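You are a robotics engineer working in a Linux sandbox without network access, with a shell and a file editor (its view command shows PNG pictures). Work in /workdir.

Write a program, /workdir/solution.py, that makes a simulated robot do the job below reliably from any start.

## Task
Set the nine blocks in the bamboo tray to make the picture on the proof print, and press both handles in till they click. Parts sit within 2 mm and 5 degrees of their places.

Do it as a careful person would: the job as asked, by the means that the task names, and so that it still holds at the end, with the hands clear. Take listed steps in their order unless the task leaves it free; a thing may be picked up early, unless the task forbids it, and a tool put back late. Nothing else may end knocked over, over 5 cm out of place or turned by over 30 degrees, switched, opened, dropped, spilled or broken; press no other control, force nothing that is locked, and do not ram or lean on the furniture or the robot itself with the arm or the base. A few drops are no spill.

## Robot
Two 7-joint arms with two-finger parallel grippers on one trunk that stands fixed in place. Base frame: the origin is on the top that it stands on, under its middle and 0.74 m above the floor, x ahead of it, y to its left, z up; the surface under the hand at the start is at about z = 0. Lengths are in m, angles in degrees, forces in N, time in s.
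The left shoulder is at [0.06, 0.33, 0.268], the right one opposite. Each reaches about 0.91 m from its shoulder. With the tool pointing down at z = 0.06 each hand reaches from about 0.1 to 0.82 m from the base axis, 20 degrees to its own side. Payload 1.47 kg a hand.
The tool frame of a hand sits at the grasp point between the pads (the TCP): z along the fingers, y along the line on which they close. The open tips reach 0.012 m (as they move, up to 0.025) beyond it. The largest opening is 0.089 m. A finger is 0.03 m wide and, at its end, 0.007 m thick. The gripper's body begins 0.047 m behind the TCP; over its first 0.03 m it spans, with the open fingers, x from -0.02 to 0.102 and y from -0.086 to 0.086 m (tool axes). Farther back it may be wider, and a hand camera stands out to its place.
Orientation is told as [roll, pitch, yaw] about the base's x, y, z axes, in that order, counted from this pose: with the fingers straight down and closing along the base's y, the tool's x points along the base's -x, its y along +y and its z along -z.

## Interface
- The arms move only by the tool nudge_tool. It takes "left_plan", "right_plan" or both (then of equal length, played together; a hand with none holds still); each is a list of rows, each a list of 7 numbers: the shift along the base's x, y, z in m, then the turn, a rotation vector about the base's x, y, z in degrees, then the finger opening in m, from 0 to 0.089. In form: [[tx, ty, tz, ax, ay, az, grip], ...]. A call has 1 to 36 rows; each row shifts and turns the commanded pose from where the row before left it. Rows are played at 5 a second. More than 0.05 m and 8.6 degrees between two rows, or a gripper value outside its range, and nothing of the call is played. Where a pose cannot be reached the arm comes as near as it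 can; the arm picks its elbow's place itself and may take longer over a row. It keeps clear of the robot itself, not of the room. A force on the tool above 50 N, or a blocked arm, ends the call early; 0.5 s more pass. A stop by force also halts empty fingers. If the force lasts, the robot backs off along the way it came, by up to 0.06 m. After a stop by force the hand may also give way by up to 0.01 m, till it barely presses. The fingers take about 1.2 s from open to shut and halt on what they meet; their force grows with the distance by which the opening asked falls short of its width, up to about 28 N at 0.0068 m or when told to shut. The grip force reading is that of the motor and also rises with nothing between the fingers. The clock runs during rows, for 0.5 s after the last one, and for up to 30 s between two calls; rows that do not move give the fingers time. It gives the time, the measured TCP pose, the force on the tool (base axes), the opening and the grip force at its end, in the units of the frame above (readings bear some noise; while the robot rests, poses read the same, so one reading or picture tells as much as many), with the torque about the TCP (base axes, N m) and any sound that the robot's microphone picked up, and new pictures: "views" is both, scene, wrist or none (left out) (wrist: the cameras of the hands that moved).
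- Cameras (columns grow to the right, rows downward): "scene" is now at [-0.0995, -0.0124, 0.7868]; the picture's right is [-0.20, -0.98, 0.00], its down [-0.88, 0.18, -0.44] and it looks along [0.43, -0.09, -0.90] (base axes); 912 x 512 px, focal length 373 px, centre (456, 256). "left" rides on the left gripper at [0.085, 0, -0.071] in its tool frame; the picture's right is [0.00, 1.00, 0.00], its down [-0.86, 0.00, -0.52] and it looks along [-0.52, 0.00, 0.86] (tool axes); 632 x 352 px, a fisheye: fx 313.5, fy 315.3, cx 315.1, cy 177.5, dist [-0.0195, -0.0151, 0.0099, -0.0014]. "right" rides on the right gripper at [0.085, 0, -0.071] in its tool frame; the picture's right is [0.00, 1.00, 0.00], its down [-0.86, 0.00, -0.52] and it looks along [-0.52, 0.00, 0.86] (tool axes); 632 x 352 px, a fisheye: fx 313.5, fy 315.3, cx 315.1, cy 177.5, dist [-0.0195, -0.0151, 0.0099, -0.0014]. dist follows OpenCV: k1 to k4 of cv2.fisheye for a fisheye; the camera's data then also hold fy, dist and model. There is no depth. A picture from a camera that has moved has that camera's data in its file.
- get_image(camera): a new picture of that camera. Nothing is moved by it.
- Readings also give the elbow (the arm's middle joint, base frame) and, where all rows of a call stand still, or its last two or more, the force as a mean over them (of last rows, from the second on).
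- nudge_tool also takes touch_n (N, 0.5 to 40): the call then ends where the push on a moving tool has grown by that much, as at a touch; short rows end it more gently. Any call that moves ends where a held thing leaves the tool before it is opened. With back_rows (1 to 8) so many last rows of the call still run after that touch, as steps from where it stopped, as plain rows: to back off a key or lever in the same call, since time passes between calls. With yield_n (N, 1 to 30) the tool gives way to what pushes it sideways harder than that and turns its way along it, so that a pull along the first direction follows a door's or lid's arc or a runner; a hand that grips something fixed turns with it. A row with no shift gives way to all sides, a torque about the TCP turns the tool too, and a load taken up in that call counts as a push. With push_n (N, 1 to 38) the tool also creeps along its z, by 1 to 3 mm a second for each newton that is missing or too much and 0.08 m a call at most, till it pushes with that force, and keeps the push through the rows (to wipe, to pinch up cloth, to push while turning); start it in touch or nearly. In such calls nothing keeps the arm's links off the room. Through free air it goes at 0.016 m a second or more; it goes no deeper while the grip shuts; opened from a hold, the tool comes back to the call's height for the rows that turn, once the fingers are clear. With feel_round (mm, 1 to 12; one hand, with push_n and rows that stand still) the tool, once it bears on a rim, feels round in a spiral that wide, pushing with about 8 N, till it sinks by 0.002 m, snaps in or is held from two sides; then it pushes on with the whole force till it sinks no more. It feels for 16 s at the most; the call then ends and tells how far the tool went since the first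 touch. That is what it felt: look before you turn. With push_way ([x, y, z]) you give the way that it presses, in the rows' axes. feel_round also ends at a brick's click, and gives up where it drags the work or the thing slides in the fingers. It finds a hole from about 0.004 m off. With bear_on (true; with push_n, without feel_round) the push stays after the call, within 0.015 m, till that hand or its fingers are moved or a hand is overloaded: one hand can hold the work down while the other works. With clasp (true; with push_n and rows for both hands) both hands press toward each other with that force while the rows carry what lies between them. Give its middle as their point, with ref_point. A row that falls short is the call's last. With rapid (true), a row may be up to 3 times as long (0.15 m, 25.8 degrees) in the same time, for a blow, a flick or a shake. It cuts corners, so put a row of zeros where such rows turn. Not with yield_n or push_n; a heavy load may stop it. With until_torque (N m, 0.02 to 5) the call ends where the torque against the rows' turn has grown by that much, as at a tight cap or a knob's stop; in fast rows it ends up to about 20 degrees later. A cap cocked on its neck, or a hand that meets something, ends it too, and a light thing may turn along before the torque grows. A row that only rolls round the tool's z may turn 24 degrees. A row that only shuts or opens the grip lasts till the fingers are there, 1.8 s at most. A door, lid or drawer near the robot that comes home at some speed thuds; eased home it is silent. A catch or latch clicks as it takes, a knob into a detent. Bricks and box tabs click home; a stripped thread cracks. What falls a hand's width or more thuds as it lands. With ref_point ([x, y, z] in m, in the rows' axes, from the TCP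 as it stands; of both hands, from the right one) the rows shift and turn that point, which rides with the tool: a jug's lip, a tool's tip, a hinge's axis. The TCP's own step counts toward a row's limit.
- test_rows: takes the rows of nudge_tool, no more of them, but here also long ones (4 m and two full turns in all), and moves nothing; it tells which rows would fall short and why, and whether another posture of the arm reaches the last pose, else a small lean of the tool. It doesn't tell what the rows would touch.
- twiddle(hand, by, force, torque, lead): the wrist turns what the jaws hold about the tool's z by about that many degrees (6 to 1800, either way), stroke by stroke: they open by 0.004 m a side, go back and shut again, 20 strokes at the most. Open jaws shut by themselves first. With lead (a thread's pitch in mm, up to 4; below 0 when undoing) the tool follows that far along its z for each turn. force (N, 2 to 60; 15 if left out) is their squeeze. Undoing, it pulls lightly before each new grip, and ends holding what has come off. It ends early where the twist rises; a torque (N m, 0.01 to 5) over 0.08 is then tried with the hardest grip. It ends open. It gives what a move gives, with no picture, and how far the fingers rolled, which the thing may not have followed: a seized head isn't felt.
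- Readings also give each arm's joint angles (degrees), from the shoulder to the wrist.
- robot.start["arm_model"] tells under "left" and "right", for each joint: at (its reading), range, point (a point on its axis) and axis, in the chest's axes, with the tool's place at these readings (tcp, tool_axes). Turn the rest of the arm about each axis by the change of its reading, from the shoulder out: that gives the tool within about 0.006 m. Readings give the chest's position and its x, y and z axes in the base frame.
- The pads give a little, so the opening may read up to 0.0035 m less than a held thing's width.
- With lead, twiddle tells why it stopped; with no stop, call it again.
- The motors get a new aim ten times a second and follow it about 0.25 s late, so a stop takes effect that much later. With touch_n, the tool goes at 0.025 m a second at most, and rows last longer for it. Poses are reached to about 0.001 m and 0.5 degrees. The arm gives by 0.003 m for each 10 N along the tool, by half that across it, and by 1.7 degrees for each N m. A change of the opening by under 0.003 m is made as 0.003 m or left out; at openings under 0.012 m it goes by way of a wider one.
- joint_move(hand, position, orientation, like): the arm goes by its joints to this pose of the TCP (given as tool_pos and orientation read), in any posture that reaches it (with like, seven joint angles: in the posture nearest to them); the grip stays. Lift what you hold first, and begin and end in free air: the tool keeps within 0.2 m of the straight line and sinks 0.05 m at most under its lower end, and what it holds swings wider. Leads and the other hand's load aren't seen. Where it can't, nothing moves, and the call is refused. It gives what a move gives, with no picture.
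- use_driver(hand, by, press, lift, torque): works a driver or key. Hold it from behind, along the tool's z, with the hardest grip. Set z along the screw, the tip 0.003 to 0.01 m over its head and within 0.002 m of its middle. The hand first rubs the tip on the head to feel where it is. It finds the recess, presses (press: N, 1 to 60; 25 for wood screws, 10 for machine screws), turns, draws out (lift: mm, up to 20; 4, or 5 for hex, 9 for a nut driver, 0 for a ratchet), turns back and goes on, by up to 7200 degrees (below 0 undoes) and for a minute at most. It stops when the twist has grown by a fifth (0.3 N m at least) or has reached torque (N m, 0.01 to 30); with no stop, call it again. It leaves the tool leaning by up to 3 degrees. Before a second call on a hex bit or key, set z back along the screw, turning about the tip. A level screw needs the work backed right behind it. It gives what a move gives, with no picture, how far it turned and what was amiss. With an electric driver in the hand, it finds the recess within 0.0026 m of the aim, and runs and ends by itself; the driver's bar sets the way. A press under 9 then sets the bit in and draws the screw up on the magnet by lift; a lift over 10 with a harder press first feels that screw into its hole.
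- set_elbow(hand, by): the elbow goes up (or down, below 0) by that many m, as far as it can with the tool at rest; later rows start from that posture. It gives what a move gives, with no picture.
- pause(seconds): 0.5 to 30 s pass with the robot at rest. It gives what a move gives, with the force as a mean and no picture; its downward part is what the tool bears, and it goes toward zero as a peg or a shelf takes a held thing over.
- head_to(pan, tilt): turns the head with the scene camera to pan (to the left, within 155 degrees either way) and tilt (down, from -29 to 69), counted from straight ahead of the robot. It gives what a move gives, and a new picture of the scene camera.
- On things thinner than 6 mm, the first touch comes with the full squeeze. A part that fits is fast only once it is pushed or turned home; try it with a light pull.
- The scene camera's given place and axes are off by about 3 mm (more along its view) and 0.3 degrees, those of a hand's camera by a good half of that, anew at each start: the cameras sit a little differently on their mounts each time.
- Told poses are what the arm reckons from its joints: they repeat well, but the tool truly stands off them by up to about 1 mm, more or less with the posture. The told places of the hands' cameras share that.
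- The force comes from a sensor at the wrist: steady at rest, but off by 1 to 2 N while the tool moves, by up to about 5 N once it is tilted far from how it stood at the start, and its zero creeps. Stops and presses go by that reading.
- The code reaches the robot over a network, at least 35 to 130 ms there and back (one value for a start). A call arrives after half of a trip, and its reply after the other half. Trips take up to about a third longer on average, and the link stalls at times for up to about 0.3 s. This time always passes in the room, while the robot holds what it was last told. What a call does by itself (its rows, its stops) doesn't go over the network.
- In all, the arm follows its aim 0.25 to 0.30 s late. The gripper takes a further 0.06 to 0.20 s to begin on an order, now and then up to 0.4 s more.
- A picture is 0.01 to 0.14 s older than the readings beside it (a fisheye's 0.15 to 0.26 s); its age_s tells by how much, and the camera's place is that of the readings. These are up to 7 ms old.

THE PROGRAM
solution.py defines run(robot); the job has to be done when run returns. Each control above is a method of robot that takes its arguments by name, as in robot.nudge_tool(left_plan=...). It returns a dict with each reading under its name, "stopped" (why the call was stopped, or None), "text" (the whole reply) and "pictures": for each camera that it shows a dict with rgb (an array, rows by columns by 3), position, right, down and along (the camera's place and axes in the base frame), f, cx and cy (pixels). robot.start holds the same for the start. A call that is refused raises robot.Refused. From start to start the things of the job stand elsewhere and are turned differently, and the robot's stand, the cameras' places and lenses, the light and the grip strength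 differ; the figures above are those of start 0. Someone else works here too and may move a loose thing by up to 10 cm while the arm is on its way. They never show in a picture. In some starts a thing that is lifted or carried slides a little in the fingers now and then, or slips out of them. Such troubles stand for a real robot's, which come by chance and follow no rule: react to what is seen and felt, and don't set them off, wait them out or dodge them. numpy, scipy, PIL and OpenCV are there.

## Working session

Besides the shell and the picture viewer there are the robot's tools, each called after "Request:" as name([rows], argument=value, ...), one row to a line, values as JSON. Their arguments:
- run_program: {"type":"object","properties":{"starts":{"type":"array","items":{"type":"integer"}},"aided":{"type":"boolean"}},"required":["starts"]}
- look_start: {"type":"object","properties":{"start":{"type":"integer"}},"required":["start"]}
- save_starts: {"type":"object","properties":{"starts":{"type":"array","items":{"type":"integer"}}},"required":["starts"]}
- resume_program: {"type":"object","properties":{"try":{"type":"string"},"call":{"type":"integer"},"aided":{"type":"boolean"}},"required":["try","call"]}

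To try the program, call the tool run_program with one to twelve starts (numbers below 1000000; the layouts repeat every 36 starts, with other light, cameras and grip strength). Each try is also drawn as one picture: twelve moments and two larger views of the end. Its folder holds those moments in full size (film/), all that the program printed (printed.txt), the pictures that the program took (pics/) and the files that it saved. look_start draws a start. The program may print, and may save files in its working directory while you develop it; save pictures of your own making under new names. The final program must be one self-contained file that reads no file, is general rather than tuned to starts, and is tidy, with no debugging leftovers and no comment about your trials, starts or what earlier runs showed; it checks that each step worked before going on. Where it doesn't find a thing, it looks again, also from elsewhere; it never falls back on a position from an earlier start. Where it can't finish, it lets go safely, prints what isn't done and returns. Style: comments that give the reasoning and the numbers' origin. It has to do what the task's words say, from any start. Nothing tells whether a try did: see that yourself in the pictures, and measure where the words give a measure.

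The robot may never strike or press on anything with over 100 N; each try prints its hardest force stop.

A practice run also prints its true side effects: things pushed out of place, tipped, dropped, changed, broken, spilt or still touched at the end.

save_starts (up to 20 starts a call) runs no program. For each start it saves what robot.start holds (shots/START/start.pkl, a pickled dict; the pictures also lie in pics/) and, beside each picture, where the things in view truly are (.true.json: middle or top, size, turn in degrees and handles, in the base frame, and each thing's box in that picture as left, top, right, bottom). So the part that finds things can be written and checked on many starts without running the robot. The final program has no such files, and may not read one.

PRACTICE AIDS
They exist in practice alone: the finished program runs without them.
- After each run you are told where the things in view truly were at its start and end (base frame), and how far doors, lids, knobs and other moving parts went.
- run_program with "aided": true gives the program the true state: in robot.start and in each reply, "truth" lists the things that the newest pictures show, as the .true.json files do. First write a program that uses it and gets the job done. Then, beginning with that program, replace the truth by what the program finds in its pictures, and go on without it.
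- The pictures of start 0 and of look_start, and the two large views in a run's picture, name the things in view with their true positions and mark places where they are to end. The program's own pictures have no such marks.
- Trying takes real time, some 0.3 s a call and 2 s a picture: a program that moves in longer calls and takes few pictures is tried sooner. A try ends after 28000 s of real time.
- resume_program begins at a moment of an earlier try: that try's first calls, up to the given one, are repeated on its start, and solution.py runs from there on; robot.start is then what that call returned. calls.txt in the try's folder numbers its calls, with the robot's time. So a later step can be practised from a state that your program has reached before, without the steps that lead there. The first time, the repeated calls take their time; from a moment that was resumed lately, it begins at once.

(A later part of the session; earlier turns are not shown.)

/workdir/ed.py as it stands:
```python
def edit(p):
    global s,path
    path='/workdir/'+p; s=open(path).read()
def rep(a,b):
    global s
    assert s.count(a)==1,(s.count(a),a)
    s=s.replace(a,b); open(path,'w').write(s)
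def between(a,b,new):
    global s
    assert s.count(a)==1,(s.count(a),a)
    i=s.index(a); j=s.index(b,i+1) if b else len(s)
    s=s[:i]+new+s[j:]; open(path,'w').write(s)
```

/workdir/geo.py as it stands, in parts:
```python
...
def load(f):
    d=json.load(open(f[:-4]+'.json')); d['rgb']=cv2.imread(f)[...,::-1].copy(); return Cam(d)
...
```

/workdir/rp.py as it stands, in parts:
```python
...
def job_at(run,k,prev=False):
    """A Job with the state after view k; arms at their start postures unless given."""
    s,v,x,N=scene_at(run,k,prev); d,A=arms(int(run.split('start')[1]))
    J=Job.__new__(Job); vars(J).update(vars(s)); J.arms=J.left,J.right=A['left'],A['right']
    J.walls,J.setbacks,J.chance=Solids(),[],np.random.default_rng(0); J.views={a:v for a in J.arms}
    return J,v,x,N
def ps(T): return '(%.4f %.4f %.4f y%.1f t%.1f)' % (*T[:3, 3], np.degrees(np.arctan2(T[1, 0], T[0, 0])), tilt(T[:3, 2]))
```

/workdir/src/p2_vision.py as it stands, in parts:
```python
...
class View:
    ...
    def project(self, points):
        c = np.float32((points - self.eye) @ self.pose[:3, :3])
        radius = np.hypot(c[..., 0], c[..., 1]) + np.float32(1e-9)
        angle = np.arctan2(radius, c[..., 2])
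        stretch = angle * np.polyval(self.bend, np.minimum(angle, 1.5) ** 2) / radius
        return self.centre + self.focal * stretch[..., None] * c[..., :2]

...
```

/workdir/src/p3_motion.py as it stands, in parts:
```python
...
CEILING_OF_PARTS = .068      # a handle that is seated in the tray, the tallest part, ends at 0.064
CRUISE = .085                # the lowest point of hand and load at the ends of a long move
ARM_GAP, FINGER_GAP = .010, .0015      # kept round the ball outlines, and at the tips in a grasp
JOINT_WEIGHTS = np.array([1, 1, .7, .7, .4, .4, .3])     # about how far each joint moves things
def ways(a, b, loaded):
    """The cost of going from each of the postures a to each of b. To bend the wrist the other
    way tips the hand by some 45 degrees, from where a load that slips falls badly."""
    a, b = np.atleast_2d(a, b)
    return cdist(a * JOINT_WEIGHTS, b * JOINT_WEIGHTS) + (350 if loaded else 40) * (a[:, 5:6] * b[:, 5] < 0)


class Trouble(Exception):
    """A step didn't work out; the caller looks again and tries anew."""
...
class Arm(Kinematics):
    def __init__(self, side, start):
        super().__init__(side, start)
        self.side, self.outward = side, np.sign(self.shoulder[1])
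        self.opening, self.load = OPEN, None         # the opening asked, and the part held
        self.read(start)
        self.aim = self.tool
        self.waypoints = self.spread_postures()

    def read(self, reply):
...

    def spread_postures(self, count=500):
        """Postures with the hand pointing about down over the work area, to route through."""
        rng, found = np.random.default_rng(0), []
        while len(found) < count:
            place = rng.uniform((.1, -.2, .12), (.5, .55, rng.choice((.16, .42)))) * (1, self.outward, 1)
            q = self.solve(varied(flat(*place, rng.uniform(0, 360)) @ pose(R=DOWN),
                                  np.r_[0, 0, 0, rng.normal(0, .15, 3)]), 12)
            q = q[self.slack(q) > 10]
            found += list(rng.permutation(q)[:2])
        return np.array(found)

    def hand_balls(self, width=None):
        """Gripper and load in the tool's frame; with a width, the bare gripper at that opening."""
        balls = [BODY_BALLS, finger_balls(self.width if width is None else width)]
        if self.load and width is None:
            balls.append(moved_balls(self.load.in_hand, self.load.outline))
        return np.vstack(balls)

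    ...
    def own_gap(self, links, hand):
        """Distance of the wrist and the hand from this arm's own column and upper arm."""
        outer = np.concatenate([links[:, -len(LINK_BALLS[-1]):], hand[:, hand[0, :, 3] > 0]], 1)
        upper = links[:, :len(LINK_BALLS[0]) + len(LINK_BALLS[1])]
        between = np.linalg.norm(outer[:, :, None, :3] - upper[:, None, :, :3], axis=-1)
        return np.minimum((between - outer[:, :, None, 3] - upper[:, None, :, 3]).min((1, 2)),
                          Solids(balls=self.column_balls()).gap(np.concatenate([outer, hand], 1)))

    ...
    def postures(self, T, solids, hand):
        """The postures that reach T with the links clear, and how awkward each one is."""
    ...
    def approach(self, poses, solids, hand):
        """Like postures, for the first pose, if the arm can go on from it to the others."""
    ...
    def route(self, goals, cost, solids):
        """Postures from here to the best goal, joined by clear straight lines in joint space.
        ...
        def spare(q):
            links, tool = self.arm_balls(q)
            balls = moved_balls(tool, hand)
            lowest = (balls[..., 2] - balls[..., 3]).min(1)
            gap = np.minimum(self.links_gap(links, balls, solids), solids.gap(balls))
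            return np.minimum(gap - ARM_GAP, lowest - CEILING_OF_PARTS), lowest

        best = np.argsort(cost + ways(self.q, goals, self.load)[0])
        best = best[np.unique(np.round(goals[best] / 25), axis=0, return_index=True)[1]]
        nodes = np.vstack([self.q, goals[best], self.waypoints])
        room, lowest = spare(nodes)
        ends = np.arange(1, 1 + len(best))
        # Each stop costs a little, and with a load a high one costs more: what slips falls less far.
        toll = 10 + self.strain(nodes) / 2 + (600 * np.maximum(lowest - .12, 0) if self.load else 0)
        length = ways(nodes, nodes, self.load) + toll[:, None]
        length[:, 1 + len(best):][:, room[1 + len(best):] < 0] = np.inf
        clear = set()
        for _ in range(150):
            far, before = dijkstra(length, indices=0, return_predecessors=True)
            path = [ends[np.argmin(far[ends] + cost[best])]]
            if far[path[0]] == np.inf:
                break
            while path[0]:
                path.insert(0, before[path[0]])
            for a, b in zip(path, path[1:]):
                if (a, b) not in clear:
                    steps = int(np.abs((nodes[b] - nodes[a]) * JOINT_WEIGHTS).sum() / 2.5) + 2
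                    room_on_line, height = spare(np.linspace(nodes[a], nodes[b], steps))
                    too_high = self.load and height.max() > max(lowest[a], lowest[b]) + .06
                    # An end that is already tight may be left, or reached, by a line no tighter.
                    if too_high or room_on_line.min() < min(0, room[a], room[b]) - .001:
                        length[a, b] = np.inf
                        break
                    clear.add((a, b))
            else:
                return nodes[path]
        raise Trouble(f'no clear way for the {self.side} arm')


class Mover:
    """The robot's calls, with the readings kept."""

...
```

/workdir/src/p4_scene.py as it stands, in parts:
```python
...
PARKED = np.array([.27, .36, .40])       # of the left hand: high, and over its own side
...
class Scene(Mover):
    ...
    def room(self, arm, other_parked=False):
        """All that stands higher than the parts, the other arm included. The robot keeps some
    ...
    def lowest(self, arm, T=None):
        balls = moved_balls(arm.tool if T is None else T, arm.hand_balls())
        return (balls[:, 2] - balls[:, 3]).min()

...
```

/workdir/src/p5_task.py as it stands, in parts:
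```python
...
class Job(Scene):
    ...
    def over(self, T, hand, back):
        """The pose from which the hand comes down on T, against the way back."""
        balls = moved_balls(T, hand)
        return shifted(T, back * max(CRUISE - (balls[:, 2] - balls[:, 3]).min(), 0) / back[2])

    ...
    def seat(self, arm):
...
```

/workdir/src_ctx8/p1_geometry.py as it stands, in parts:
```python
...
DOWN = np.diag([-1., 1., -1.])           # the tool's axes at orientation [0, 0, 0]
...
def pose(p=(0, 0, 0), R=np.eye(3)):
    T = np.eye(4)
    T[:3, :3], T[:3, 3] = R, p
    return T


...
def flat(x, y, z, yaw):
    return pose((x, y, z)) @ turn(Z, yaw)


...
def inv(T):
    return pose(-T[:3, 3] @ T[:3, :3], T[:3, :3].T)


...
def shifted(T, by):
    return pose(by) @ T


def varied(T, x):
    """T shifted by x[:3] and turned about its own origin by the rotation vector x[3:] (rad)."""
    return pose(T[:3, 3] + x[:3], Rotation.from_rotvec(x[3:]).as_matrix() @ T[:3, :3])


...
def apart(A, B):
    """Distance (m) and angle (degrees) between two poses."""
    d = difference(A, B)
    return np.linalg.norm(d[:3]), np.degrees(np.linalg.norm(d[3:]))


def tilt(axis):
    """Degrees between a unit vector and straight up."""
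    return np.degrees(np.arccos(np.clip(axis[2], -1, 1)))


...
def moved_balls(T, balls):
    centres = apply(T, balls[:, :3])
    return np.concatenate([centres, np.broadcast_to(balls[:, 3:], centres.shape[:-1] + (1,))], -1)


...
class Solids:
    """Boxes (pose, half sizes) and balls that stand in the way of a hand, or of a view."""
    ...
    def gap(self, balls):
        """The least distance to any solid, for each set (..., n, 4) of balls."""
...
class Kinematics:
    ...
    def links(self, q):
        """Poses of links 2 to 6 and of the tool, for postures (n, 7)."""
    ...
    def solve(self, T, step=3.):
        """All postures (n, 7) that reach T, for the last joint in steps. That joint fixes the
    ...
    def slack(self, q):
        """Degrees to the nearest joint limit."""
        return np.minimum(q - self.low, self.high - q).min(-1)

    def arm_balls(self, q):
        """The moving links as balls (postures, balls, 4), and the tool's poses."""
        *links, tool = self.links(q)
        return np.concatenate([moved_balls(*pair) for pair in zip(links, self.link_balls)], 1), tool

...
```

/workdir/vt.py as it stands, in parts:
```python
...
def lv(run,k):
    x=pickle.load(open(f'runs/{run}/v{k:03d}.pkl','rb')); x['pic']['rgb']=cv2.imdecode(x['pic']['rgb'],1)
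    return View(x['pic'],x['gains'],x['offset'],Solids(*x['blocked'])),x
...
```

```bash
cd /workdir && cat tmp/t46.py; cat build.py mk.sh exp0.py; cat ed.py; cat rp.py; cat dev.py
```

```text
import sys; sys.path.insert(0,'.')
import vt
from rp import *
import importlib
src=open('src/p3_motion.py').read()
ns={}; exec(src[src.index('class Arm'):src.index('class Mover')],globals(),ns); Arm.spread_postures=ns['Arm'].spread_postures
run='028_start36'
jm=pickle.load(open(f'runs/{run}/jm.pkl','rb'))
for k in (58,60,62):
    j,v,x,N=job_at(run,k); a=j.right; b=N['blue']
    cands=[np.array(g) for h,q0,l,g,st,dt in jm if h=='right' and g is not None]+[np.array(q0) for h,q0,l,g,st,dt in jm if h=='right' and q0 is not None]
    q=min(cands,key=lambda q:sum(np.array(apart(a.links(q)[-1][0],x['tool']))*(1,.002)))
    j.left.tool=flat(*PARKED,0)@pose(R=DOWN); j.left.q=j.left.postures(j.left.tool,Solids(),j.left.hand_balls())[0][0]
    T=x['tool']@pose(.03*Z); a.width=.046; b.in_hand=inv(T)@b.pose; a.load=b; a.tool=T
    back=-T[:3,2]; U=shifted(T,back*(CRUISE-j.lowest(a,T))/back[2]); Q=a.solve(U,2); a.q=Q[np.abs(Q-q).max(1).argmin()]; a.tool=U
    print(k,np.round(q),np.round(a.q),ps(U))
    room=j.room(a); seat=b.seats[0]; G=j.tray.pose@seat@inv(b.in_hand)
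    g,c=a.approach([j.over(G,a.hand_balls(),Z),G],room,a.hand_balls())
    a.trail=np.zeros((0,7))
    t=time.time()
    try: print(np.round(a.route(g,c,room)))
    except Trouble as e: print(e)
    print('%.1fs'%(time.time()-t))
import sys
def build(parts,out='solution.py'):
    open(out,'w').write('\n\n'.join(open(p).read().strip('\n')+'\n' for p in parts))
if __name__=='__main__':
    build(sys.argv[2:],sys.argv[1])
python3 build.py solution.py src/p1_geometry.py src/p2_vision.py src/p3_motion.py src/p4_scene.py src/p5_task.py dev.py $1 && python3 -c "import ast;ast.parse(open('solution.py').read())"
_run = run
TIME_LIMIT = 2200
def run(robot):
    t0 = time.time(); _run(Spy(robot))
    c = collections.Counter(re.sub(r'block in row \d, column \d', 'block', re.sub(r'handle \d', 'handle', t)).replace('the ', '')[:30] for t in S.get('tr', []))
    log('END views', S['k'], 'real %.0f' % (time.time() - t0), dict(c))
def edit(p):
    global s,path
    path='/workdir/'+p; s=open(path).read()
def rep(a,b):
    global s
    assert s.count(a)==1,(s.count(a),a)
    s=s.replace(a,b); open(path,'w').write(s)
def between(a,b,new):
    global s
    assert s.count(a)==1,(s.count(a),a)
    i=s.index(a); j=s.index(b,i+1) if b else len(s)
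    s=s[:i]+new+s[j:]; open(path,'w').write(s)
from vt import *
exec(compile(open('/workdir/src/p4_scene.py').read(),'p4','exec'))
def scene_at(run,k,prev=True):
    """A Scene with the state before view k (poses from view k-1, seats and loads from k)."""
    v,x=lv(run,k); p=pickle.load(open(f'/workdir/runs/{run}/v{max(k-1,0):03d}.pkl','rb')) if prev else x
    s=Scene.__new__(Scene); s.print,s.tray,s.board=Print(),make_tray(),make_board(); s.handles=[Handle(1),Handle(2)]; s.back=Back()
    s.tiles=get_tiles(run)
    names=dict(zip(['print','tray','board']+COL+['handle 1','handle 2','back'],s.things))
    for n,t in names.items():
        if n in x['things']:
            t.pose,t.missing,t.in_hand,t.seat=x['things'][n]
            if t.in_hand is None and t.seat is None and n in p['things'] and p['things'][n][0] is not None and p['things'][n][2] is None: t.pose,t.missing=p['things'][n][:2]
    s.tray.fill([t for t in s.things if t.seat is not None])
    return s,v,x,names
_T={}
def get_tiles(run):
    if run not in _T:
        for k in range(2,12):
            v,x=lv(run,k+1)
            if 'pink' in x['things']: break
        v,x=lv(run,k); _T[run]=(v,x['things']['print'][0])
    return {(i//3,i%3):b for i,b in enumerate(tiles_from(*_T[run]))}
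def tr(x,name):
    return [t for t in x['truth'] or [] if t['name']==name]
exec(compile(open('/workdir/src/p5_task.py').read(),'p5','exec'))
def job_at(run,k,prev=False):
    """A Job with the state after view k; arms at their start postures unless given."""
    s,v,x,N=scene_at(run,k,prev); d,A=arms(int(run.split('start')[1]))
    J=Job.__new__(Job); vars(J).update(vars(s)); J.arms=J.left,J.right=A['left'],A['right']
    J.walls,J.setbacks,J.chance=Solids(),[],np.random.default_rng(0); J.views={a:v for a in J.arms}
    return J,v,x,N
def ps(T): return '(%.4f %.4f %.4f y%.1f t%.1f)' % (*T[:3, 3], np.degrees(np.arctan2(T[1, 0], T[0, 0])), tilt(T[:3, 2]))

# ======================= development hooks (not part of the final program) =======================
import pickle, time, sys
np.set_printoptions(precision=3, suppress=True, linewidth=220)
LOG = open('log.txt', 'w')
COL = 'blue white yellow green red orange teal purple pink'.split()
S = {}
def log(*a):
    print('%6.1f' % S.get('t', 0), *a, file=LOG, flush=True)
def dd(A, B): return np.round(difference(A, B) * [1e3, 1e3, 1e3, 57.3, 57.3, 57.3], 1)
def short(t):
    n = t.name
    return COL[(int(n[13]) - 1) * 3 + int(n[-1]) - 1] if n.startswith('block in') else 'back' if 'face' in n else n
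def yw(T): return np.degrees(np.arctan2(-T[0, 1], T[1, 1]))
def ps(T): return '(%.4f %.4f %.4f y%.1f t%.1f)' % (*T[:3, 3], yw(T), tilt(T[:3, 2]))
def truth_err(t, T):
    tr = S.get('truth') or []
    key = {'print': None, 'tray': 'bamboo tray', 'board': None}.get(t.name, 'tray handle' if 'handle' in t.name else short(t) + ' picture block')
    c = [x for x in tr if x['name'] == key or short(t) == 'back' and 'block' in x['name']]
    if not c: return ''
    x = min(c, key=lambda x: np.linalg.norm(x['centre'] - T[:3, 3]))
    e = (T[:3, 3] - x['centre'] - (.008 * Z if t.name == 'tray' else 0)) * 1e3
    return 'err %.1f %.1f %.1f yaw %.1f tilt %.0f' % (*e, (yw(T) - x['yaw'] + 90) % 180 - 90, x['tilt'])
class Spy:
    def __init__(self, robot): self.r = robot; self.start = robot.start; self.Refused = robot.Refused
    def __getattr__(self, control):
        def f(**a):
            S['n'] = S.get('n', 0) + 1
            try: r = getattr(self.r, control)(**a)
            except self.Refused as e:
                if control == 'joint_move':
                    h = a['hand'] + '_joint angles'; S.setdefault('jm', []).append((a['hand'], S['last'][h], a['like'], None, str(e), 0))
                    log('  REFUSED', S['n'], a['hand'], str(e)[:22], 'from', S['last'][h], 'like', np.round(a['like']))
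                else: log('  REFUSED', S['n'], control, e)
                raise
            if r.get('truth'): S['truth'] = r['truth']
            if control == 'get_image': return r
            if control == 'joint_move':
                h = a['hand'] + '_joint angles'; dq = np.abs(np.subtract(r[h], a['like'])).max()
                S.setdefault('jm', []).append((a['hand'], S['last'][h] if 'last' in S else None, a['like'], r[h], r['stopped'], r['time'] - S.get('t', 0)))
                pickle.dump(S['jm'], open('jm.pkl', 'wb'))
                if dq > 20 and not r['stopped']: log('  POSTURE', S['n'], a['hand'], 'from', S['last'][h], 'like', np.round(a['like']), 'got', r[h], '%.1fs' % (r['time'] - S['t']))
            S['t'] = r['time']; S['last'] = r
            extra = [l for l in r['text'].split('\n') if 'heard' in l or 'short' in l]
            if (r['stopped'] and 'as much as was asked' not in str(r['stopped'])) or extra:
                log('  CALL', S['n'], control, extra, str(r['stopped'])[:110], r['left_tool_pos'], r['right_tool_pos'], *([r['left_ft_force'], r['right_ft_force']] if 'snap' in r['text'] else []))
            return r
        return f
_take = Scene.take_in
def take_in(self, arm, picture):
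    k = S['k'] = S.get('k', -1) + 1
    before = {t: (t.pose, t.missing) for t in self.things}; t0 = time.process_time()
    v = _take(self, arm, picture); v.k = k
    ch = []
    for t in self.things:
        p, m = before.get(t, (None, True))
        if t.missing and not m: ch.append('LOST ' + short(t))
        elif not t.missing and t.in_hand is None and t.seat is None and (m or p is None or apart(p, t.pose)[0] > .006):
            ch.append(('found ' if m else 'MOVED %.0f ' % (1e3 * apart(p, t.pose)[0])) + short(t) + ps(t.pose) + truth_err(t, t.pose))
    log('view', k, 'call', S.get('n', 0), arm.side, 'eye', v.eye, '%.1fs' % (time.process_time() - t0), *ch)
    pickle.dump(dict(pic={a: (cv2.imencode('.png', b)[1] if a == 'rgb' else b) for a, b in picture.items()}, gains=self.gains[arm], offset=self.offsets[arm], side=arm.side, tool=arm.tool, width=arm.width,
                     blocked=(v.blocked.boxes, v.blocked.balls), truth=S.get('truth'),
                     things={short(t): (t.pose, t.missing, t.in_hand, t.seat) for t in self.things}), open('v%03d.pkl' % k, 'wb'))
    return v
Scene.take_in = take_in
_init = Trouble.__init__
def tinit(self, *a):
    Exception.__init__(self, *a); log('  TROUBLE', *a); S.setdefault('tr', []).append(str(a[0]))
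Trouble.__init__ = tinit; Slip.__init__ = tinit
def wrap(name, before=None, after=None):
    f = getattr(Job, name)
    def g(self, *a, **k):
        if before: before(self, *a)
        r = f(self, *a, **k)
        if after: after(self, r, *a)
        return r
    setattr(Job, name, g)
def gs(g): return 'cost %.0f yaw %.0f lean %.0f at %s open %.3f' % (g.cost, np.degrees(np.arctan2(g.at[1, 1], g.at[0, 1])), tilt(-g.at[:3, 2]), g.at[:3, 3], g.opening)
wrap('pick', before=lambda s, p: log('== PICK', short(p)))
wrap('close_on', before=lambda s, a, p, g: log('  close_on', a.side, short(p), ps(p.pose), truth_err(p, p.pose), gs(g)), after=lambda s, r, a, p, g: abs(a.width - p.width) > .0008 and log('  held width', a.width))
wrap('touch_down', after=lambda s, r, a, T, b: log('  touch z %.4f' % a.tool[2, 3], 'off', dd(T, a.tool), 'F', a.force, S['last']['stopped'] is not None))
def _lb(s, a, *v): S['ih'] = a.load.in_hand
wrap('fit_load', before=_lb, after=lambda s, r, a, *v: log('  in hand change', dd(S['ih'], a.load.in_hand), truth_err(a.load, a.load.pose), 'tray', ps(s.tray.pose)))
wrap('report', before=lambda s, a, p, off, h: log('  OFF', np.round(off * [1e3, 1e3, 1e3, 57.3, 57.3, 57.3], 2)) if a else log('  PROUD', np.round(1e3 * np.array(list(h.values())), 1)))
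wrap('drag_free', before=lambda s, p: log('  DRAG', short(p), ps(p.pose), truth_err(p, p.pose)), after=lambda s, r, p: log('  dragged to', ps(p.pose)))
wrap('note_seat', before=lambda s, p, seat: log('  SEAT' if seat is not None else '  UNSEAT', short(p), truth_err(p, s.tray.pose @ seat) if seat is not None else ''))
wrap('drops_in', after=lambda s, r, a, seat: log('  drops in', r))
wrap('inspect', before=lambda s: log('== INSPECT'))
wrap('hold_tray', after=lambda s, r, a, seat: log('  HOLD jut %.0f' % (1e3 * (abs((inv(s.board.pose) @ s.tray.pose @ seat)[1, 3]) - BOARD[1])), a.side, ps(a.tool), a.force))
wrap('hand_over', before=lambda s, a: log('  HANDOVER from', a.side), after=lambda s, r, a: log('  handed; width', r.width, 'F', r.force))
wrap('set_aside', before=lambda s, a: log('  SET ASIDE', short(a.load)))
wrap('press', before=lambda s, a: S.update(f0=a.force, p0=a.tool[:3, 3], t0=s.time))
wrap('press_home', before=lambda s, a, p, q: log('  PRESS', ps(p.pose), truth_err(p, p.pose)))
```

```bash
cd /workdir && cp -r src src_ctx9 && cat > tmp/e1.py <<'EOF'
import sys; sys.path.insert(0,'.')
from ed import *
edit('src/p3_motion.py')
rep("""        self.waypoints = self.spread_postures()
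""","""        self.waypoints = np.vstack([self.spread_postures((.1, -.2), (.5, .55), 500),
                                    self.spread_postures((-.08, .12), (.12, .22), 80)])
        self.trail = self.q[None]                    # the last route: a way back out of a tight place
""")
between("    def spread_postures","    def hand_balls",'''    def spread_postures(self, low, high, count):
        """Postures to route through, with the hand pointing about down over a stretch of table:
        the work area, or the gap between the mast and the arm's own column."""
        rng, found = np.random.default_rng(0), []
        while len(found) < count:
            place = rng.uniform((*low, .12), (*high, rng.choice((.16, .42)))) * (1, self.outward, 1)
            q = self.solve(varied(flat(*place, rng.uniform(0, 360)) @ pose(R=DOWN),
                                  np.r_[0, 0, 0, rng.normal(0, .15, 3)]), 12)
            q = q[self.slack(q) > 10]
            found += list(rng.permutation(q)[:2])
        return np.array(found)

''')
rep("nodes = np.vstack([self.q, goals[best], self.waypoints])","nodes = np.vstack([self.q, goals[best], self.trail, self.waypoints])")
rep("""        for _ in range(150):""","""        for _ in range(400):""")
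rep("""                    too_high = self.load and height.max() > max(lowest[a], lowest[b]) + .06
                    # An end that is already tight may be left, or reached, by a line no tighter.
                    if too_high or room_on_line.min() < min(0, room[a], room[b]) - .001:
                        length[a, b] = np.inf
                        break
                    clear.add((a, b))
            else:
                return nodes[path]
""","""                    # An end that is already tight may be left, or reached, by a line no tighter.
                    if room_on_line.min() < min(0, room[a], room[b]) - .001:
                        length[a, b] = np.inf
                        break
                    clear.add((a, b))
                    if self.load and height.max() > max(lowest[a], lowest[b]) + .06:
                        length[a, b] += 300      # it swings the load up high
                        break
            else:
                self.trail = nodes[path]
                return self.trail
""")
EOF
python3 tmp/e1.py && sed -n 1,60p vt.py
```

```text
import pickle,time,glob,numpy as np,cv2,sys
np.set_printoptions(precision=3,suppress=True,linewidth=200)
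for p in('p1_geometry','p2_vision','p3_motion'): exec(compile(open(f'/workdir/src/{p}.py').read(),p,'exec'))
from survey2 import truth
from mont import mont
Arm.spread_postures=lambda s:None
def arms(s):
    d=pickle.load(open(f'shots/{s%36}/start.pkl','rb')); return d,{k:Arm(k,d) for k in('left','right')}
def mkview(pic,last,A,side,gains=(1,1,1),err=(0,0,0)):
    for a in A.values(): a.read(last)
    o=A['left' if side=='right' else 'right']; a=A[side]
    own=Solids(moved_boxes(a.tool,[(T,h+.002) for T,h in finger_boxes(a.width)]),moved_balls(a.tool,finger_balls(a.width)[finger_balls(a.width)[:,3]>0]))
    return View(pic,gains,err,own+o.solids()+MAST+Solids(balls=np.vstack([x.column_balls() for x in A.values()]+[a.arm_balls(a.q)[0][0][:13]])))
def draw(view,items,scale=2,others=Solids()):
    im=cv2.resize(np.uint8(np.clip(view.rgb[...,::-1],0,255)),None,fx=scale,fy=scale,interpolation=cv2.INTER_CUBIC)
    for th,T in items:
        ch,_=th.visible(T,view,others); P,_,_=th.sightlines(T,view,ch)
        for u in (view.project(P)+.5)*scale-.5: cv2.circle(im,(int(u[0]*16),int(u[1]*16)),12,(0,255,0),-1,cv2.LINE_AA,4)
    return im
def best(th,guesses,view,others=Solids(),sup=None,reach=.005):
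    r=[th.check(T,view,others,sup,reach) for T in guesses]
    return max(r,key=lambda x:x[1]) if r else (None,0,0)
def true_print(th):
    p=th['proof print']; return flat(*p['centre'][:2],0,p['yaw'])@pose((.003,-.0965+.0695,.124))@turn(X,60)
def dd(A,B): return np.round(difference(A,B)*[1e3,1e3,1e3,57.3,57.3,57.3],1)
def tiles_from(view,T,n=48):
    return [Block(r,c,view.sample(apply(T,face_points(n,TILE/2)+[(c-1)*TILE,(1-r)*TILE,0]))) for r in range(3) for c in range(3)]
COL='blue white yellow green red orange teal purple pink'.split()
def loadrun(run):
    s=int(run.split('start')[1]); d,A=arms(s); V=[]
    for f in sorted(glob.glob(run+'/v*.pkl')):
        x=pickle.load(open(f,'rb')); V.append((f.split('/')[-1][:-4],mkview(x['pic'],x['last'],A,x['side'],white_balance(d['pictures'][x['side']]['rgb']))))
    return s,V

def true_sup(th):
    t=th['picture work board']; B=flat(*t['centre'][:2],HOLDER_TOP,t['yaw'])@pose((.29,0,0)); t=th['bamboo tray']; G=flat(*t['centre'][:2],TRAY_TOP,t['yaw'])
    return Solids([(pose((0,0,-.5)),np.array([2,2,.5])),(B@pose((-.29,0,BOARD[2]-HOLDER_TOP)),BOARD-[.003,.003,0]),(B@pose((0,0,-.005)),HOLDER-[.003,.026,0]),(G@pose((0,0,-.012)),TRAY-[.003,.003,0])])
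def load1(s,n):
    d,A=arms(s); x=pickle.load(open(f'runs/009_start{s}/{n}.pkl','rb')); return mkview(x['pic'],x['last'],A,x['side'],white_balance(d['pictures'][x['side']]['rgb']))
def lv(run,k):
    x=pickle.load(open(f'runs/{run}/v{k:03d}.pkl','rb')); x['pic']['rgb']=cv2.imdecode(x['pic']['rgb'],1)
    return View(x['pic'],x['gains'],x['offset'],Solids(*x['blocked'])),x
def mkthing(n):
    return {'print':Print,'tray':make_tray,'board':make_board}[n]() if n in('print','tray','board') else Back() if n=='back' else Handle(1) if 'handle' in n else Block(*divmod(COL.index(n),3),np.ones((48,48,3)))
def showv(run,k,scale=1,names=None):
    v,x=lv(run,k); it=[(mkthing(n),t[0]) for n,t in x['things'].items() if t[0] is not None and not t[1] and (names is None or n in names)]
    im=draw(v,it,scale); cv2.putText(im,f'{run} {k}',(60,14),0,.45,(0,255,255),1); return im
```

```bash
cd /workdir && sed -i 's/Arm.spread_postures=lambda s:None/_spread=Arm.spread_postures; Arm.spread_postures=lambda s,*a:np.zeros((0,7))/' vt.py && cat > tmp/t46.py <<'EOF'
import sys; sys.path.insert(0,'.')
import vt
from rp import *
vt.Arm.spread_postures=vt._spread
run='028_start36'
jm=pickle.load(open(f'runs/{run}/jm.pkl','rb'))
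for k in (58,60,62):
    j,v,x,N=job_at(run,k); a=j.right; b=N['blue']
    cands=[np.array(g) for h,q0,l,g,st,dt in jm if h=='right' and g is not None]+[np.array(q0) for h,q0,l,g,st,dt in jm if h=='right' and q0 is not None]
    q=min(cands,key=lambda q:sum(np.array(apart(a.links(q)[-1][0],x['tool']))*(1,.002)))
    j.left.tool=flat(*PARKED,0)@pose(R=DOWN); j.left.q=j.left.postures(j.left.tool,Solids(),j.left.hand_balls())[0][0]
    T=x['tool']@pose(.03*Z); a.width=.046; b.in_hand=inv(T)@b.pose; a.load=b; a.tool=T
    back=-T[:3,2]; U=shifted(T,back*(CRUISE-j.lowest(a,T))/back[2]); Q=a.solve(U,2); a.q=Q[np.abs(Q-q).max(1).argmin()]; a.tool=U
    print(k,np.round(q),np.round(a.q),ps(U))
    room=j.room(a); seat=b.seats[0]; G=j.tray.pose@seat@inv(b.in_hand)
    g,c=a.approach([j.over(G,a.hand_balls(),Z),G],room,a.hand_balls())
    t=time.time()
    try:
        r=a.route(g,c,room); print(np.c_[np.round(r),np.round(a.links(r)[-1][:,:3,3],2)])
    except Trouble as e: print(e)
    print('%.1fs'%(time.time()-t))
EOF
OMP_NUM_THREADS=1 python3 tmp/t46.py
```

```text
58 [  58.  -26.   72.  150. -155.  -53.  136.] [  60.  -31.   66.  153. -154.  -56.  130.] (-0.0553 -0.2294 0.1158 y151.7 t167.6)
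[[  60.    -31.     66.    153.   -154.    -56.    130.     -0.06   -0.23    0.12]
 [ 150.    -17.    164.     89.   -163.    -82.    150.      0.38   -0.54    0.29]
 [  78.    -31.     19.    160.   -162.    -50.   -126.     -0.     -0.2     0.14]
 [  71.     21.    -33.    113.   -150.    -44.    -70.      0.32   -0.      0.12]]
12.2s
60 [  33.  -40.   95.  139. -149.  -65.  -50.] [  33.  -36.   92.  139. -151.  -65.  -52.] (-0.0862 -0.2083 0.1189 y-27.0 t158.2)
[[  33.    -36.     92.    139.   -151.    -65.    -52.     -0.09   -0.21    0.12]
 [ 150.    -17.    164.     89.   -163.    -82.    150.      0.38   -0.54    0.29]
 [  56.    -39.     16.    148.   -160.    -80.    162.      0.01   -0.21    0.26]
 [  68.     15.    -36.    124.   -136.    -38.     90.      0.32   -0.01    0.12]]
12.1s
62 [  74.  -30.   47.  158. -149.  -49.   34.] [  72.  -29.   50.  156. -150.  -49.   36.] (-0.0779 -0.2155 0.1144 y-118.5 t178.7)
[[  72.    -29.     50.    156.   -150.    -49.     36.     -0.08   -0.22    0.11]
 [  59.    -11.    -10.    144.   -164.    -52.     18.      0.14   -0.13    0.16]
 [  74.     30.    -32.    100.   -160.    -54.   -146.      0.32    0.01    0.11]]
0.6s
```

```bash
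cd /workdir && cat > tmp/t47.py <<'EOF'
import sys; sys.path.insert(0,'.')
import vt
from rp import *
vt.Arm.spread_postures=vt._spread
run='028_start36'
jm=pickle.load(open(f'runs/{run}/jm.pkl','rb'))
for k in (58,60):
    j,v,x,N=job_at(run,k); a=j.right; b=N['blue']
    cands=[np.array(g) for h,q0,l,g,st,dt in jm if h=='right' and g is not None]+[np.array(q0) for h,q0,l,g,st,dt in jm if h=='right' and q0 is not None]
    q=min(cands,key=lambda q:sum(np.array(apart(a.links(q)[-1][0],x['tool']))*(1,.002)))
    j.left.tool=flat(*PARKED,0)@pose(R=DOWN); j.left.q=j.left.postures(j.left.tool,Solids(),j.left.hand_balls())[0][0]
    T=x['tool']@pose(.03*Z); a.width=.046; b.in_hand=inv(T)@b.pose; a.load=b; a.tool=T
    back=-T[:3,2]; U=shifted(T,back*(CRUISE-j.lowest(a,T))/back[2]); Q=a.solve(U,2); a.q=Q[np.abs(Q-q).max(1).argmin()]; a.tool=U
    print(k,np.round(q),np.round(a.q),ps(U))
    room=j.room(a); hand=a.hand_balls()
    def parts(q):
        links,tool=a.arm_balls(q); balls=moved_balls(tool,hand); lowest=(balls[...,2]-balls[...,3]).min(1)
        return np.c_[room.gap(links)-ARM_GAP,a.own_gap(links,balls)-ARM_GAP,(links[...,2]-links[...,3]).min(1)-CEILING_OF_PARTS-ARM_GAP,room.gap(balls)-ARM_GAP,lowest-CEILING_OF_PARTS]
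    print(parts(a.q[None]))
    W=a.waypoints; ok=parts(W).min(1)>0
    print(ok[:500].mean(),ok[500:].mean())
    d=ways(a.q,W,True)[0]
    for i in [i for i in np.argsort(d) if ok[i]][:12]:
        P=parts(np.linspace(a.q,W[i],40)); print(i,round(d[i]),np.round(W[i]),np.round(a.links(W[i])[-1][0,:3,3],2),P.min(0))
EOF
OMP_NUM_THREADS=1 python3 tmp/t47.py
```

```text
58 [  58.  -26.   72.  150. -155.  -53.  136.] [  60.  -31.   66.  153. -154.  -56.  130.] (-0.0553 -0.2294 0.1158 y151.7 t167.6)
[[ 0.068 -0.     0.14   0.075  0.017]]
0.862 0.65
552 39 [  56.  -39.   16.  148. -160.  -80.  162.] [ 0.01 -0.21  0.26] [ 0.015 -0.012  0.14   0.048  0.017]
288 66 [  59.  -11.  -10.  144. -164.  -52.   18.] [ 0.14 -0.13  0.16] [-0.006 -0.     0.14   0.039  0.017]
546 66 [   3.  -61.   53.  163. -127.  -67.  126.] [ 0.06 -0.13  0.13] [ 0.002 -0.008  0.14   0.02   0.017]
302 80 [  -2.  -14.   16.  123. -164.  -75.   54.] [ 0.28 -0.2   0.29] [-0.028 -0.     0.14   0.007  0.017]
547 85 [  -8.  -77.   56.  165. -119.  -83.  114.] [ 0.06 -0.13  0.13] [ 0.004 -0.014  0.14   0.025  0.017]
527 86 [  78.  -31.   19.  160. -162.  -50. -126.] [-0.   -0.2   0.14] [ 0.046 -0.028  0.14   0.075  0.017]
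422 86 [  23.  -16.   34.  147. -155.  -51. -114.] [ 0.11 -0.11  0.15] [-0.017 -0.013  0.14   0.037  0.017]
80 104 [ -22.  -29.   47.  151. -150.  -50.  -78.] [ 0.22 -0.18  0.14] [-0.016 -0.009  0.14   0.049  0.015]
287 105 [  66.   31.  -36.   98. -150.  -65.   42.] [ 0.34 -0.02  0.14] [-0.047 -0.     0.14  -0.049  0.017]
278 108 [ -38.  -43.   94.  126. -150.  -65.   18.] [ 0.16 -0.08  0.14] [-0.061 -0.     0.14   0.011  0.017]
193 109 [  77.   35.  -32.   90. -154.  -57.   42.] [0.31 0.08 0.12] [-0.056 -0.     0.14  -0.045  0.015]
355 111 [ -42.  -64.   67.  149. -135.  -64.   42.] [ 0.23 -0.19  0.14] [-0.023 -0.     0.14   0.02   0.017]
60 [  33.  -40.   95.  139. -149.  -65.  -50.] [  33.  -36.   92.  139. -151.  -65.  -52.] (-0.0862 -0.2083 0.1189 y-27.0 t158.2)
[[ 0.066 -0.     0.14   0.075  0.017]]
0.862 0.65
422 50 [  23.  -16.   34.  147. -155.  -51. -114.] [ 0.11 -0.11  0.15] [-0.051 -0.001  0.14   0.03   0.017]
80 65 [ -22.  -29.   47.  151. -150.  -50.  -78.] [ 0.22 -0.18  0.14] [-0.065 -0.003  0.14   0.028  0.017]
527 73 [  78.  -31.   19.  160. -162.  -50. -126.] [-0.   -0.2   0.14] [ 0.024 -0.006  0.14   0.075  0.017]
546 74 [   3.  -61.   53.  163. -127.  -67.  126.] [ 0.06 -0.13  0.13] [-0.039 -0.003  0.14   0.009 -0.002]
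278 75 [ -38.  -43.   94.  126. -150.  -65.   18.] [ 0.16 -0.08  0.14] [-0.065 -0.     0.14  -0.013  0.016]
302 76 [  -2.  -14.   16.  123. -164.  -75.   54.] [ 0.28 -0.2   0.29] [-0.06  -0.003  0.14   0.008  0.017]
136 79 [ -44.  -47.   88.  125. -138.  -72.  -30.] [ 0.17 -0.05  0.15] [-0.068 -0.     0.14  -0.026  0.017]
288 83 [  59.  -11.  -10.  144. -164.  -52.   18.] [ 0.14 -0.13  0.16] [-0.038 -0.014  0.14   0.026  0.017]
547 84 [  -8.  -77.   56.  165. -119.  -83.  114.] [ 0.06 -0.13  0.13] [-0.047 -0.004  0.14   0.011 -0.003]
552 87 [  56.  -39.   16.  148. -160.  -80.  162.] [ 0.01 -0.21  0.26] [-0.009 -0.018  0.14   0.056  0.017]
150 87 [ -43.  -61.   64.  154. -111.  -58. -114.] [ 0.28 -0.13  0.13] [-0.065 -0.     0.14   0.009 -0.012]
137 87 [ -50.  -24.  107.  121. -159.  -62.   -6.] [ 0.17 -0.05  0.15] [-0.062 -0.     0.14  -0.024  0.017]
```

```bash
cd /workdir && cat > tmp/t48.py <<'EOF'
import sys; sys.path.insert(0,'.')
import vt
from rp import *
vt.Arm.spread_postures=vt._spread
run='028_start36'
jm=pickle.load(open(f'runs/{run}/jm.pkl','rb'))
R=[(np.array(q0),np.array(g)) for h,q0,l,g,st,dt in jm if h=='right' and g is not None and q0 is not None]
for k in (58,60):
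    j,v,x,N=job_at(run,k); a=j.right; b=N['blue']
    i=min(range(len(R)),key=lambda i:sum(np.array(apart(a.links(R[i][1])[-1][0],x['tool']))*(1,.002))); q=R[i][1]
    j.left.tool=flat(*PARKED,0)@pose(R=DOWN); j.left.q=j.left.postures(j.left.tool,Solids(),j.left.hand_balls())[0][0]
    T=x['tool']@pose(.03*Z); a.width=.046; b.in_hand=inv(T)@b.pose; a.load=b; a.tool=T
    back=-T[:3,2]; U=shifted(T,back*(CRUISE-j.lowest(a,T))/back[2]); Q=a.solve(U,2); a.q=Q[np.abs(Q-q).max(1).argmin()]; a.tool=U
    print(k,np.round(q),np.round(a.q),ps(U))
    room=j.room(a); seat=b.seats[0]; G=j.tray.pose@seat@inv(b.in_hand)
    g,c=a.approach([j.over(G,a.hand_balls(),Z),G],room,a.hand_balls())
    for name,tr in (('trail',np.array([r[1] for r in R[i-5:i+1]])),('near',a.q+np.random.default_rng(0).normal(0,9,(80,7))/JOINT_WEIGHTS)):
        a.trail=tr[a.slack(tr)>3]
        t=time.time()
        try:
            r=a.route(g,c,room); print(name); print(np.c_[np.round(r),np.round(a.links(r)[-1][:,:3,3],2),np.round([tilt(-T[:3,2]) for T in a.links(r)[-1]])])
        except Trouble as e: print(e)
        print('%.1fs'%(time.time()-t))
EOF
OMP_NUM_THREADS=1 python3 tmp/t48.py
```

```text
58 [  46.  -35.   83.  145. -151.  -60.   42.] [  38.  -77.   68.  160. -128.  -85.   86.] (-0.0553 -0.2294 0.1158 y151.7 t167.6)
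trail
[[  38.    -77.     68.    160.   -128.    -85.     86.     -0.06   -0.23    0.12   12.  ]
 [ -43.    -61.     64.    154.   -111.    -58.   -114.      0.28   -0.13    0.13   21.  ]
 [ -67.    -29.     88.    132.   -138.    -61.    -42.      0.27   -0.12    0.14    8.  ]
 [ -85.    -33.    113.    117.   -127.    -54.    -90.      0.32   -0.      0.12   12.  ]]
6.1s
near
[[  38.    -77.     68.    160.   -128.    -85.     86.     -0.06   -0.23    0.12   12.  ]
 [ -43.    -61.     64.    154.   -111.    -58.   -114.      0.28   -0.13    0.13   21.  ]
 [ -67.    -29.     88.    132.   -138.    -61.    -42.      0.27   -0.12    0.14    8.  ]
 [ -85.    -33.    113.    117.   -127.    -54.    -90.      0.32   -0.      0.12   12.  ]]
4.4s
60 [  33.  -40.   95.  139. -149.  -65.  -50.] [  33.  -36.   92.  139. -151.  -65.  -52.] (-0.0862 -0.2083 0.1189 y-27.0 t158.2)
no clear way for the right arm
19.3s
no clear way for the right arm
14.2s
```

```bash
cd /workdir && cat > tmp/e2.py <<'EOF'
import sys; sys.path.insert(0,'.')
from ed import *
edit('src/p3_motion.py')
between("        length = ways(nodes, nodes, self.load) + toll[:, None]","class Mover",'''        direct = ways(nodes, nodes, self.load)
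        length = direct + toll[:, None]
        length[:, 1 + len(best):][:, room[1 + len(best):] < 0] = np.inf
        clear = set()
        for _ in range(300):
            far, before = dijkstra(length, indices=0, return_predecessors=True)
            path = [ends[np.argmin(far[ends] + cost[best])]]
            if far[path[0]] == np.inf:
                break
            while path[0]:
                path.insert(0, before[path[0]])
            for a, b in zip(path, path[1:]):
                if (a, b) not in clear:
                    steps = int(np.abs((nodes[b] - nodes[a]) * JOINT_WEIGHTS).sum() / 2.5) + 2
                    line = np.linspace(nodes[a], nodes[b], steps)
                    room_on_line, height = spare(line)
                    # An end that is already tight may be left, or reached, by a line no tighter.
                    if room_on_line.min() < min(0, room[a], room[b]) - .001:
                        length[a, b] = np.inf
                        # Lines that pass close by the same posture are likely blocked as well.
                        via = ways(line[room_on_line.argmin()], nodes, self.load)
                        length += 30 * (via + via.T < direct + 3)
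                        break
                    clear.add((a, b))
                    if self.load and height.max() > max(lowest[a], lowest[b]) + .06:
                        length[a, b] += 300      # it swings the load up high
                        break
            else:
                self.trail = nodes[path]
                return self.trail
        raise Trouble(f'no clear way for the {self.side} arm')


''')
EOF
python3 tmp/e2.py; OMP_NUM_THREADS=1 python3 tmp/t48.py;  OMP_NUM_THREADS=1 python3 tmp/t46.py
```

```text
58 [  46.  -35.   83.  145. -151.  -60.   42.] [  38.  -77.   68.  160. -128.  -85.   86.] (-0.0553 -0.2294 0.1158 y151.7 t167.6)
trail
[[  38.    -77.     68.    160.   -128.    -85.     86.     -0.06   -0.23    0.12   12.  ]
 [ -43.    -61.     64.    154.   -111.    -58.   -114.      0.28   -0.13    0.13   21.  ]
 [ -67.    -29.     88.    132.   -138.    -61.    -42.      0.27   -0.12    0.14    8.  ]
 [ -85.    -33.    113.    117.   -127.    -54.    -90.      0.32   -0.      0.12   12.  ]]
2.8s
near
[[  38.    -77.     68.    160.   -128.    -85.     86.     -0.06   -0.23    0.12   12.  ]
 [ -43.    -61.     64.    154.   -111.    -58.   -114.      0.28   -0.13    0.13   21.  ]
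 [ -67.    -29.     88.    132.   -138.    -61.    -42.      0.27   -0.12    0.14    8.  ]
 [ -85.    -33.    113.    117.   -127.    -54.    -90.      0.32   -0.      0.12   12.  ]]
2.0s
60 [  33.  -40.   95.  139. -149.  -65.  -50.] [  33.  -36.   92.  139. -151.  -65.  -52.] (-0.0862 -0.2083 0.1189 y-27.0 t158.2)
trail
[[  33.    -36.     92.    139.   -151.    -65.    -52.     -0.09   -0.21    0.12   22.  ]
 [ 150.    -17.    164.     89.   -163.    -82.    150.      0.38   -0.54    0.29   14.  ]
 [  56.    -39.     16.    148.   -160.    -80.    162.      0.01   -0.21    0.26   13.  ]
 [  68.     15.    -36.    124.   -136.    -38.     90.      0.32   -0.01    0.12   22.  ]]
10.8s
near
[[  33.    -36.     92.    139.   -151.    -65.    -52.     -0.09   -0.21    0.12   22.  ]
 [  35.    -43.     88.    128.   -135.    -57.    -69.     -0.2    -0.12    0.13    8.  ]
 [  78.    -31.     19.    160.   -162.    -50.   -126.     -0.     -0.2     0.14    4.  ]
 [  59.    -11.    -10.    144.   -164.    -52.     18.      0.14   -0.13    0.16   15.  ]
 [  68.     15.    -36.    124.   -136.    -38.     90.      0.32   -0.01    0.12   22.  ]]
4.7s
58 [  58.  -26.   72.  150. -155.  -53.  136.] [  60.  -31.   66.  153. -154.  -56.  130.] (-0.0553 -0.2294 0.1158 y151.7 t167.6)
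[[  60.    -31.     66.    153.   -154.    -56.    130.     -0.06   -0.23    0.12]
 [ 150.    -17.    164.     89.   -163.    -82.    150.      0.38   -0.54    0.29]
 [  78.    -31.     19.    160.   -162.    -50.   -126.     -0.     -0.2     0.14]
 [  71.     21.    -33.    113.   -150.    -44.    -70.      0.32   -0.      0.12]]
7.6s
60 [  33.  -40.   95.  139. -149.  -65.  -50.] [  33.  -36.   92.  139. -151.  -65.  -52.] (-0.0862 -0.2083 0.1189 y-27.0 t158.2)
[[  33.    -36.     92.    139.   -151.    -65.    -52.     -0.09   -0.21    0.12]
 [ 150.    -17.    164.     89.   -163.    -82.    150.      0.38   -0.54    0.29]
 [  56.    -39.     16.    148.   -160.    -80.    162.      0.01   -0.21    0.26]
 [  68.     15.    -36.    124.   -136.    -38.     90.      0.32   -0.01    0.12]]
6.0s
62 [  74.  -30.   47.  158. -149.  -49.   34.] [  72.  -29.   50.  156. -150.  -49.   36.] (-0.0779 -0.2155 0.1144 y-118.5 t178.7)
[[  72.    -29.     50.    156.   -150.    -49.     36.     -0.08   -0.22    0.11]
 [  59.    -11.    -10.    144.   -164.    -52.     18.      0.14   -0.13    0.16]
 [  74.     30.    -32.    100.   -160.    -54.   -146.      0.32    0.01    0.11]]
0.3s
```

```bash
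cd /workdir && cat > tmp/t49.py <<'EOF'
import sys; sys.path.insert(0,'.')
from rp import *
ims=[]
for run,k in (('028_start36',57),('028_start36',60),('028_start36',61)):
    v,x=lv(run,k)
    im=cv2.resize(np.uint8(np.clip(v.rgb[...,::-1],0,255)),None,fx=1,fy=1)
    for xx,c in ((-.05,(0,255,0)),(-.1,(0,255,255)),(-.15,(0,0,255))):
        P=np.c_[np.full(60,xx),np.linspace(-.5,.1,60),np.zeros(60)]
        for u in v.project(P): cv2.circle(im,(int(u[0]),int(u[1])),1,c,-1)
    ims.append(im)
cv2.imwrite('tmp/o.png',np.vstack(ims))
EOF
OMP_NUM_THREADS=1 python3 tmp/t49.py
```

```text
(no output)
```

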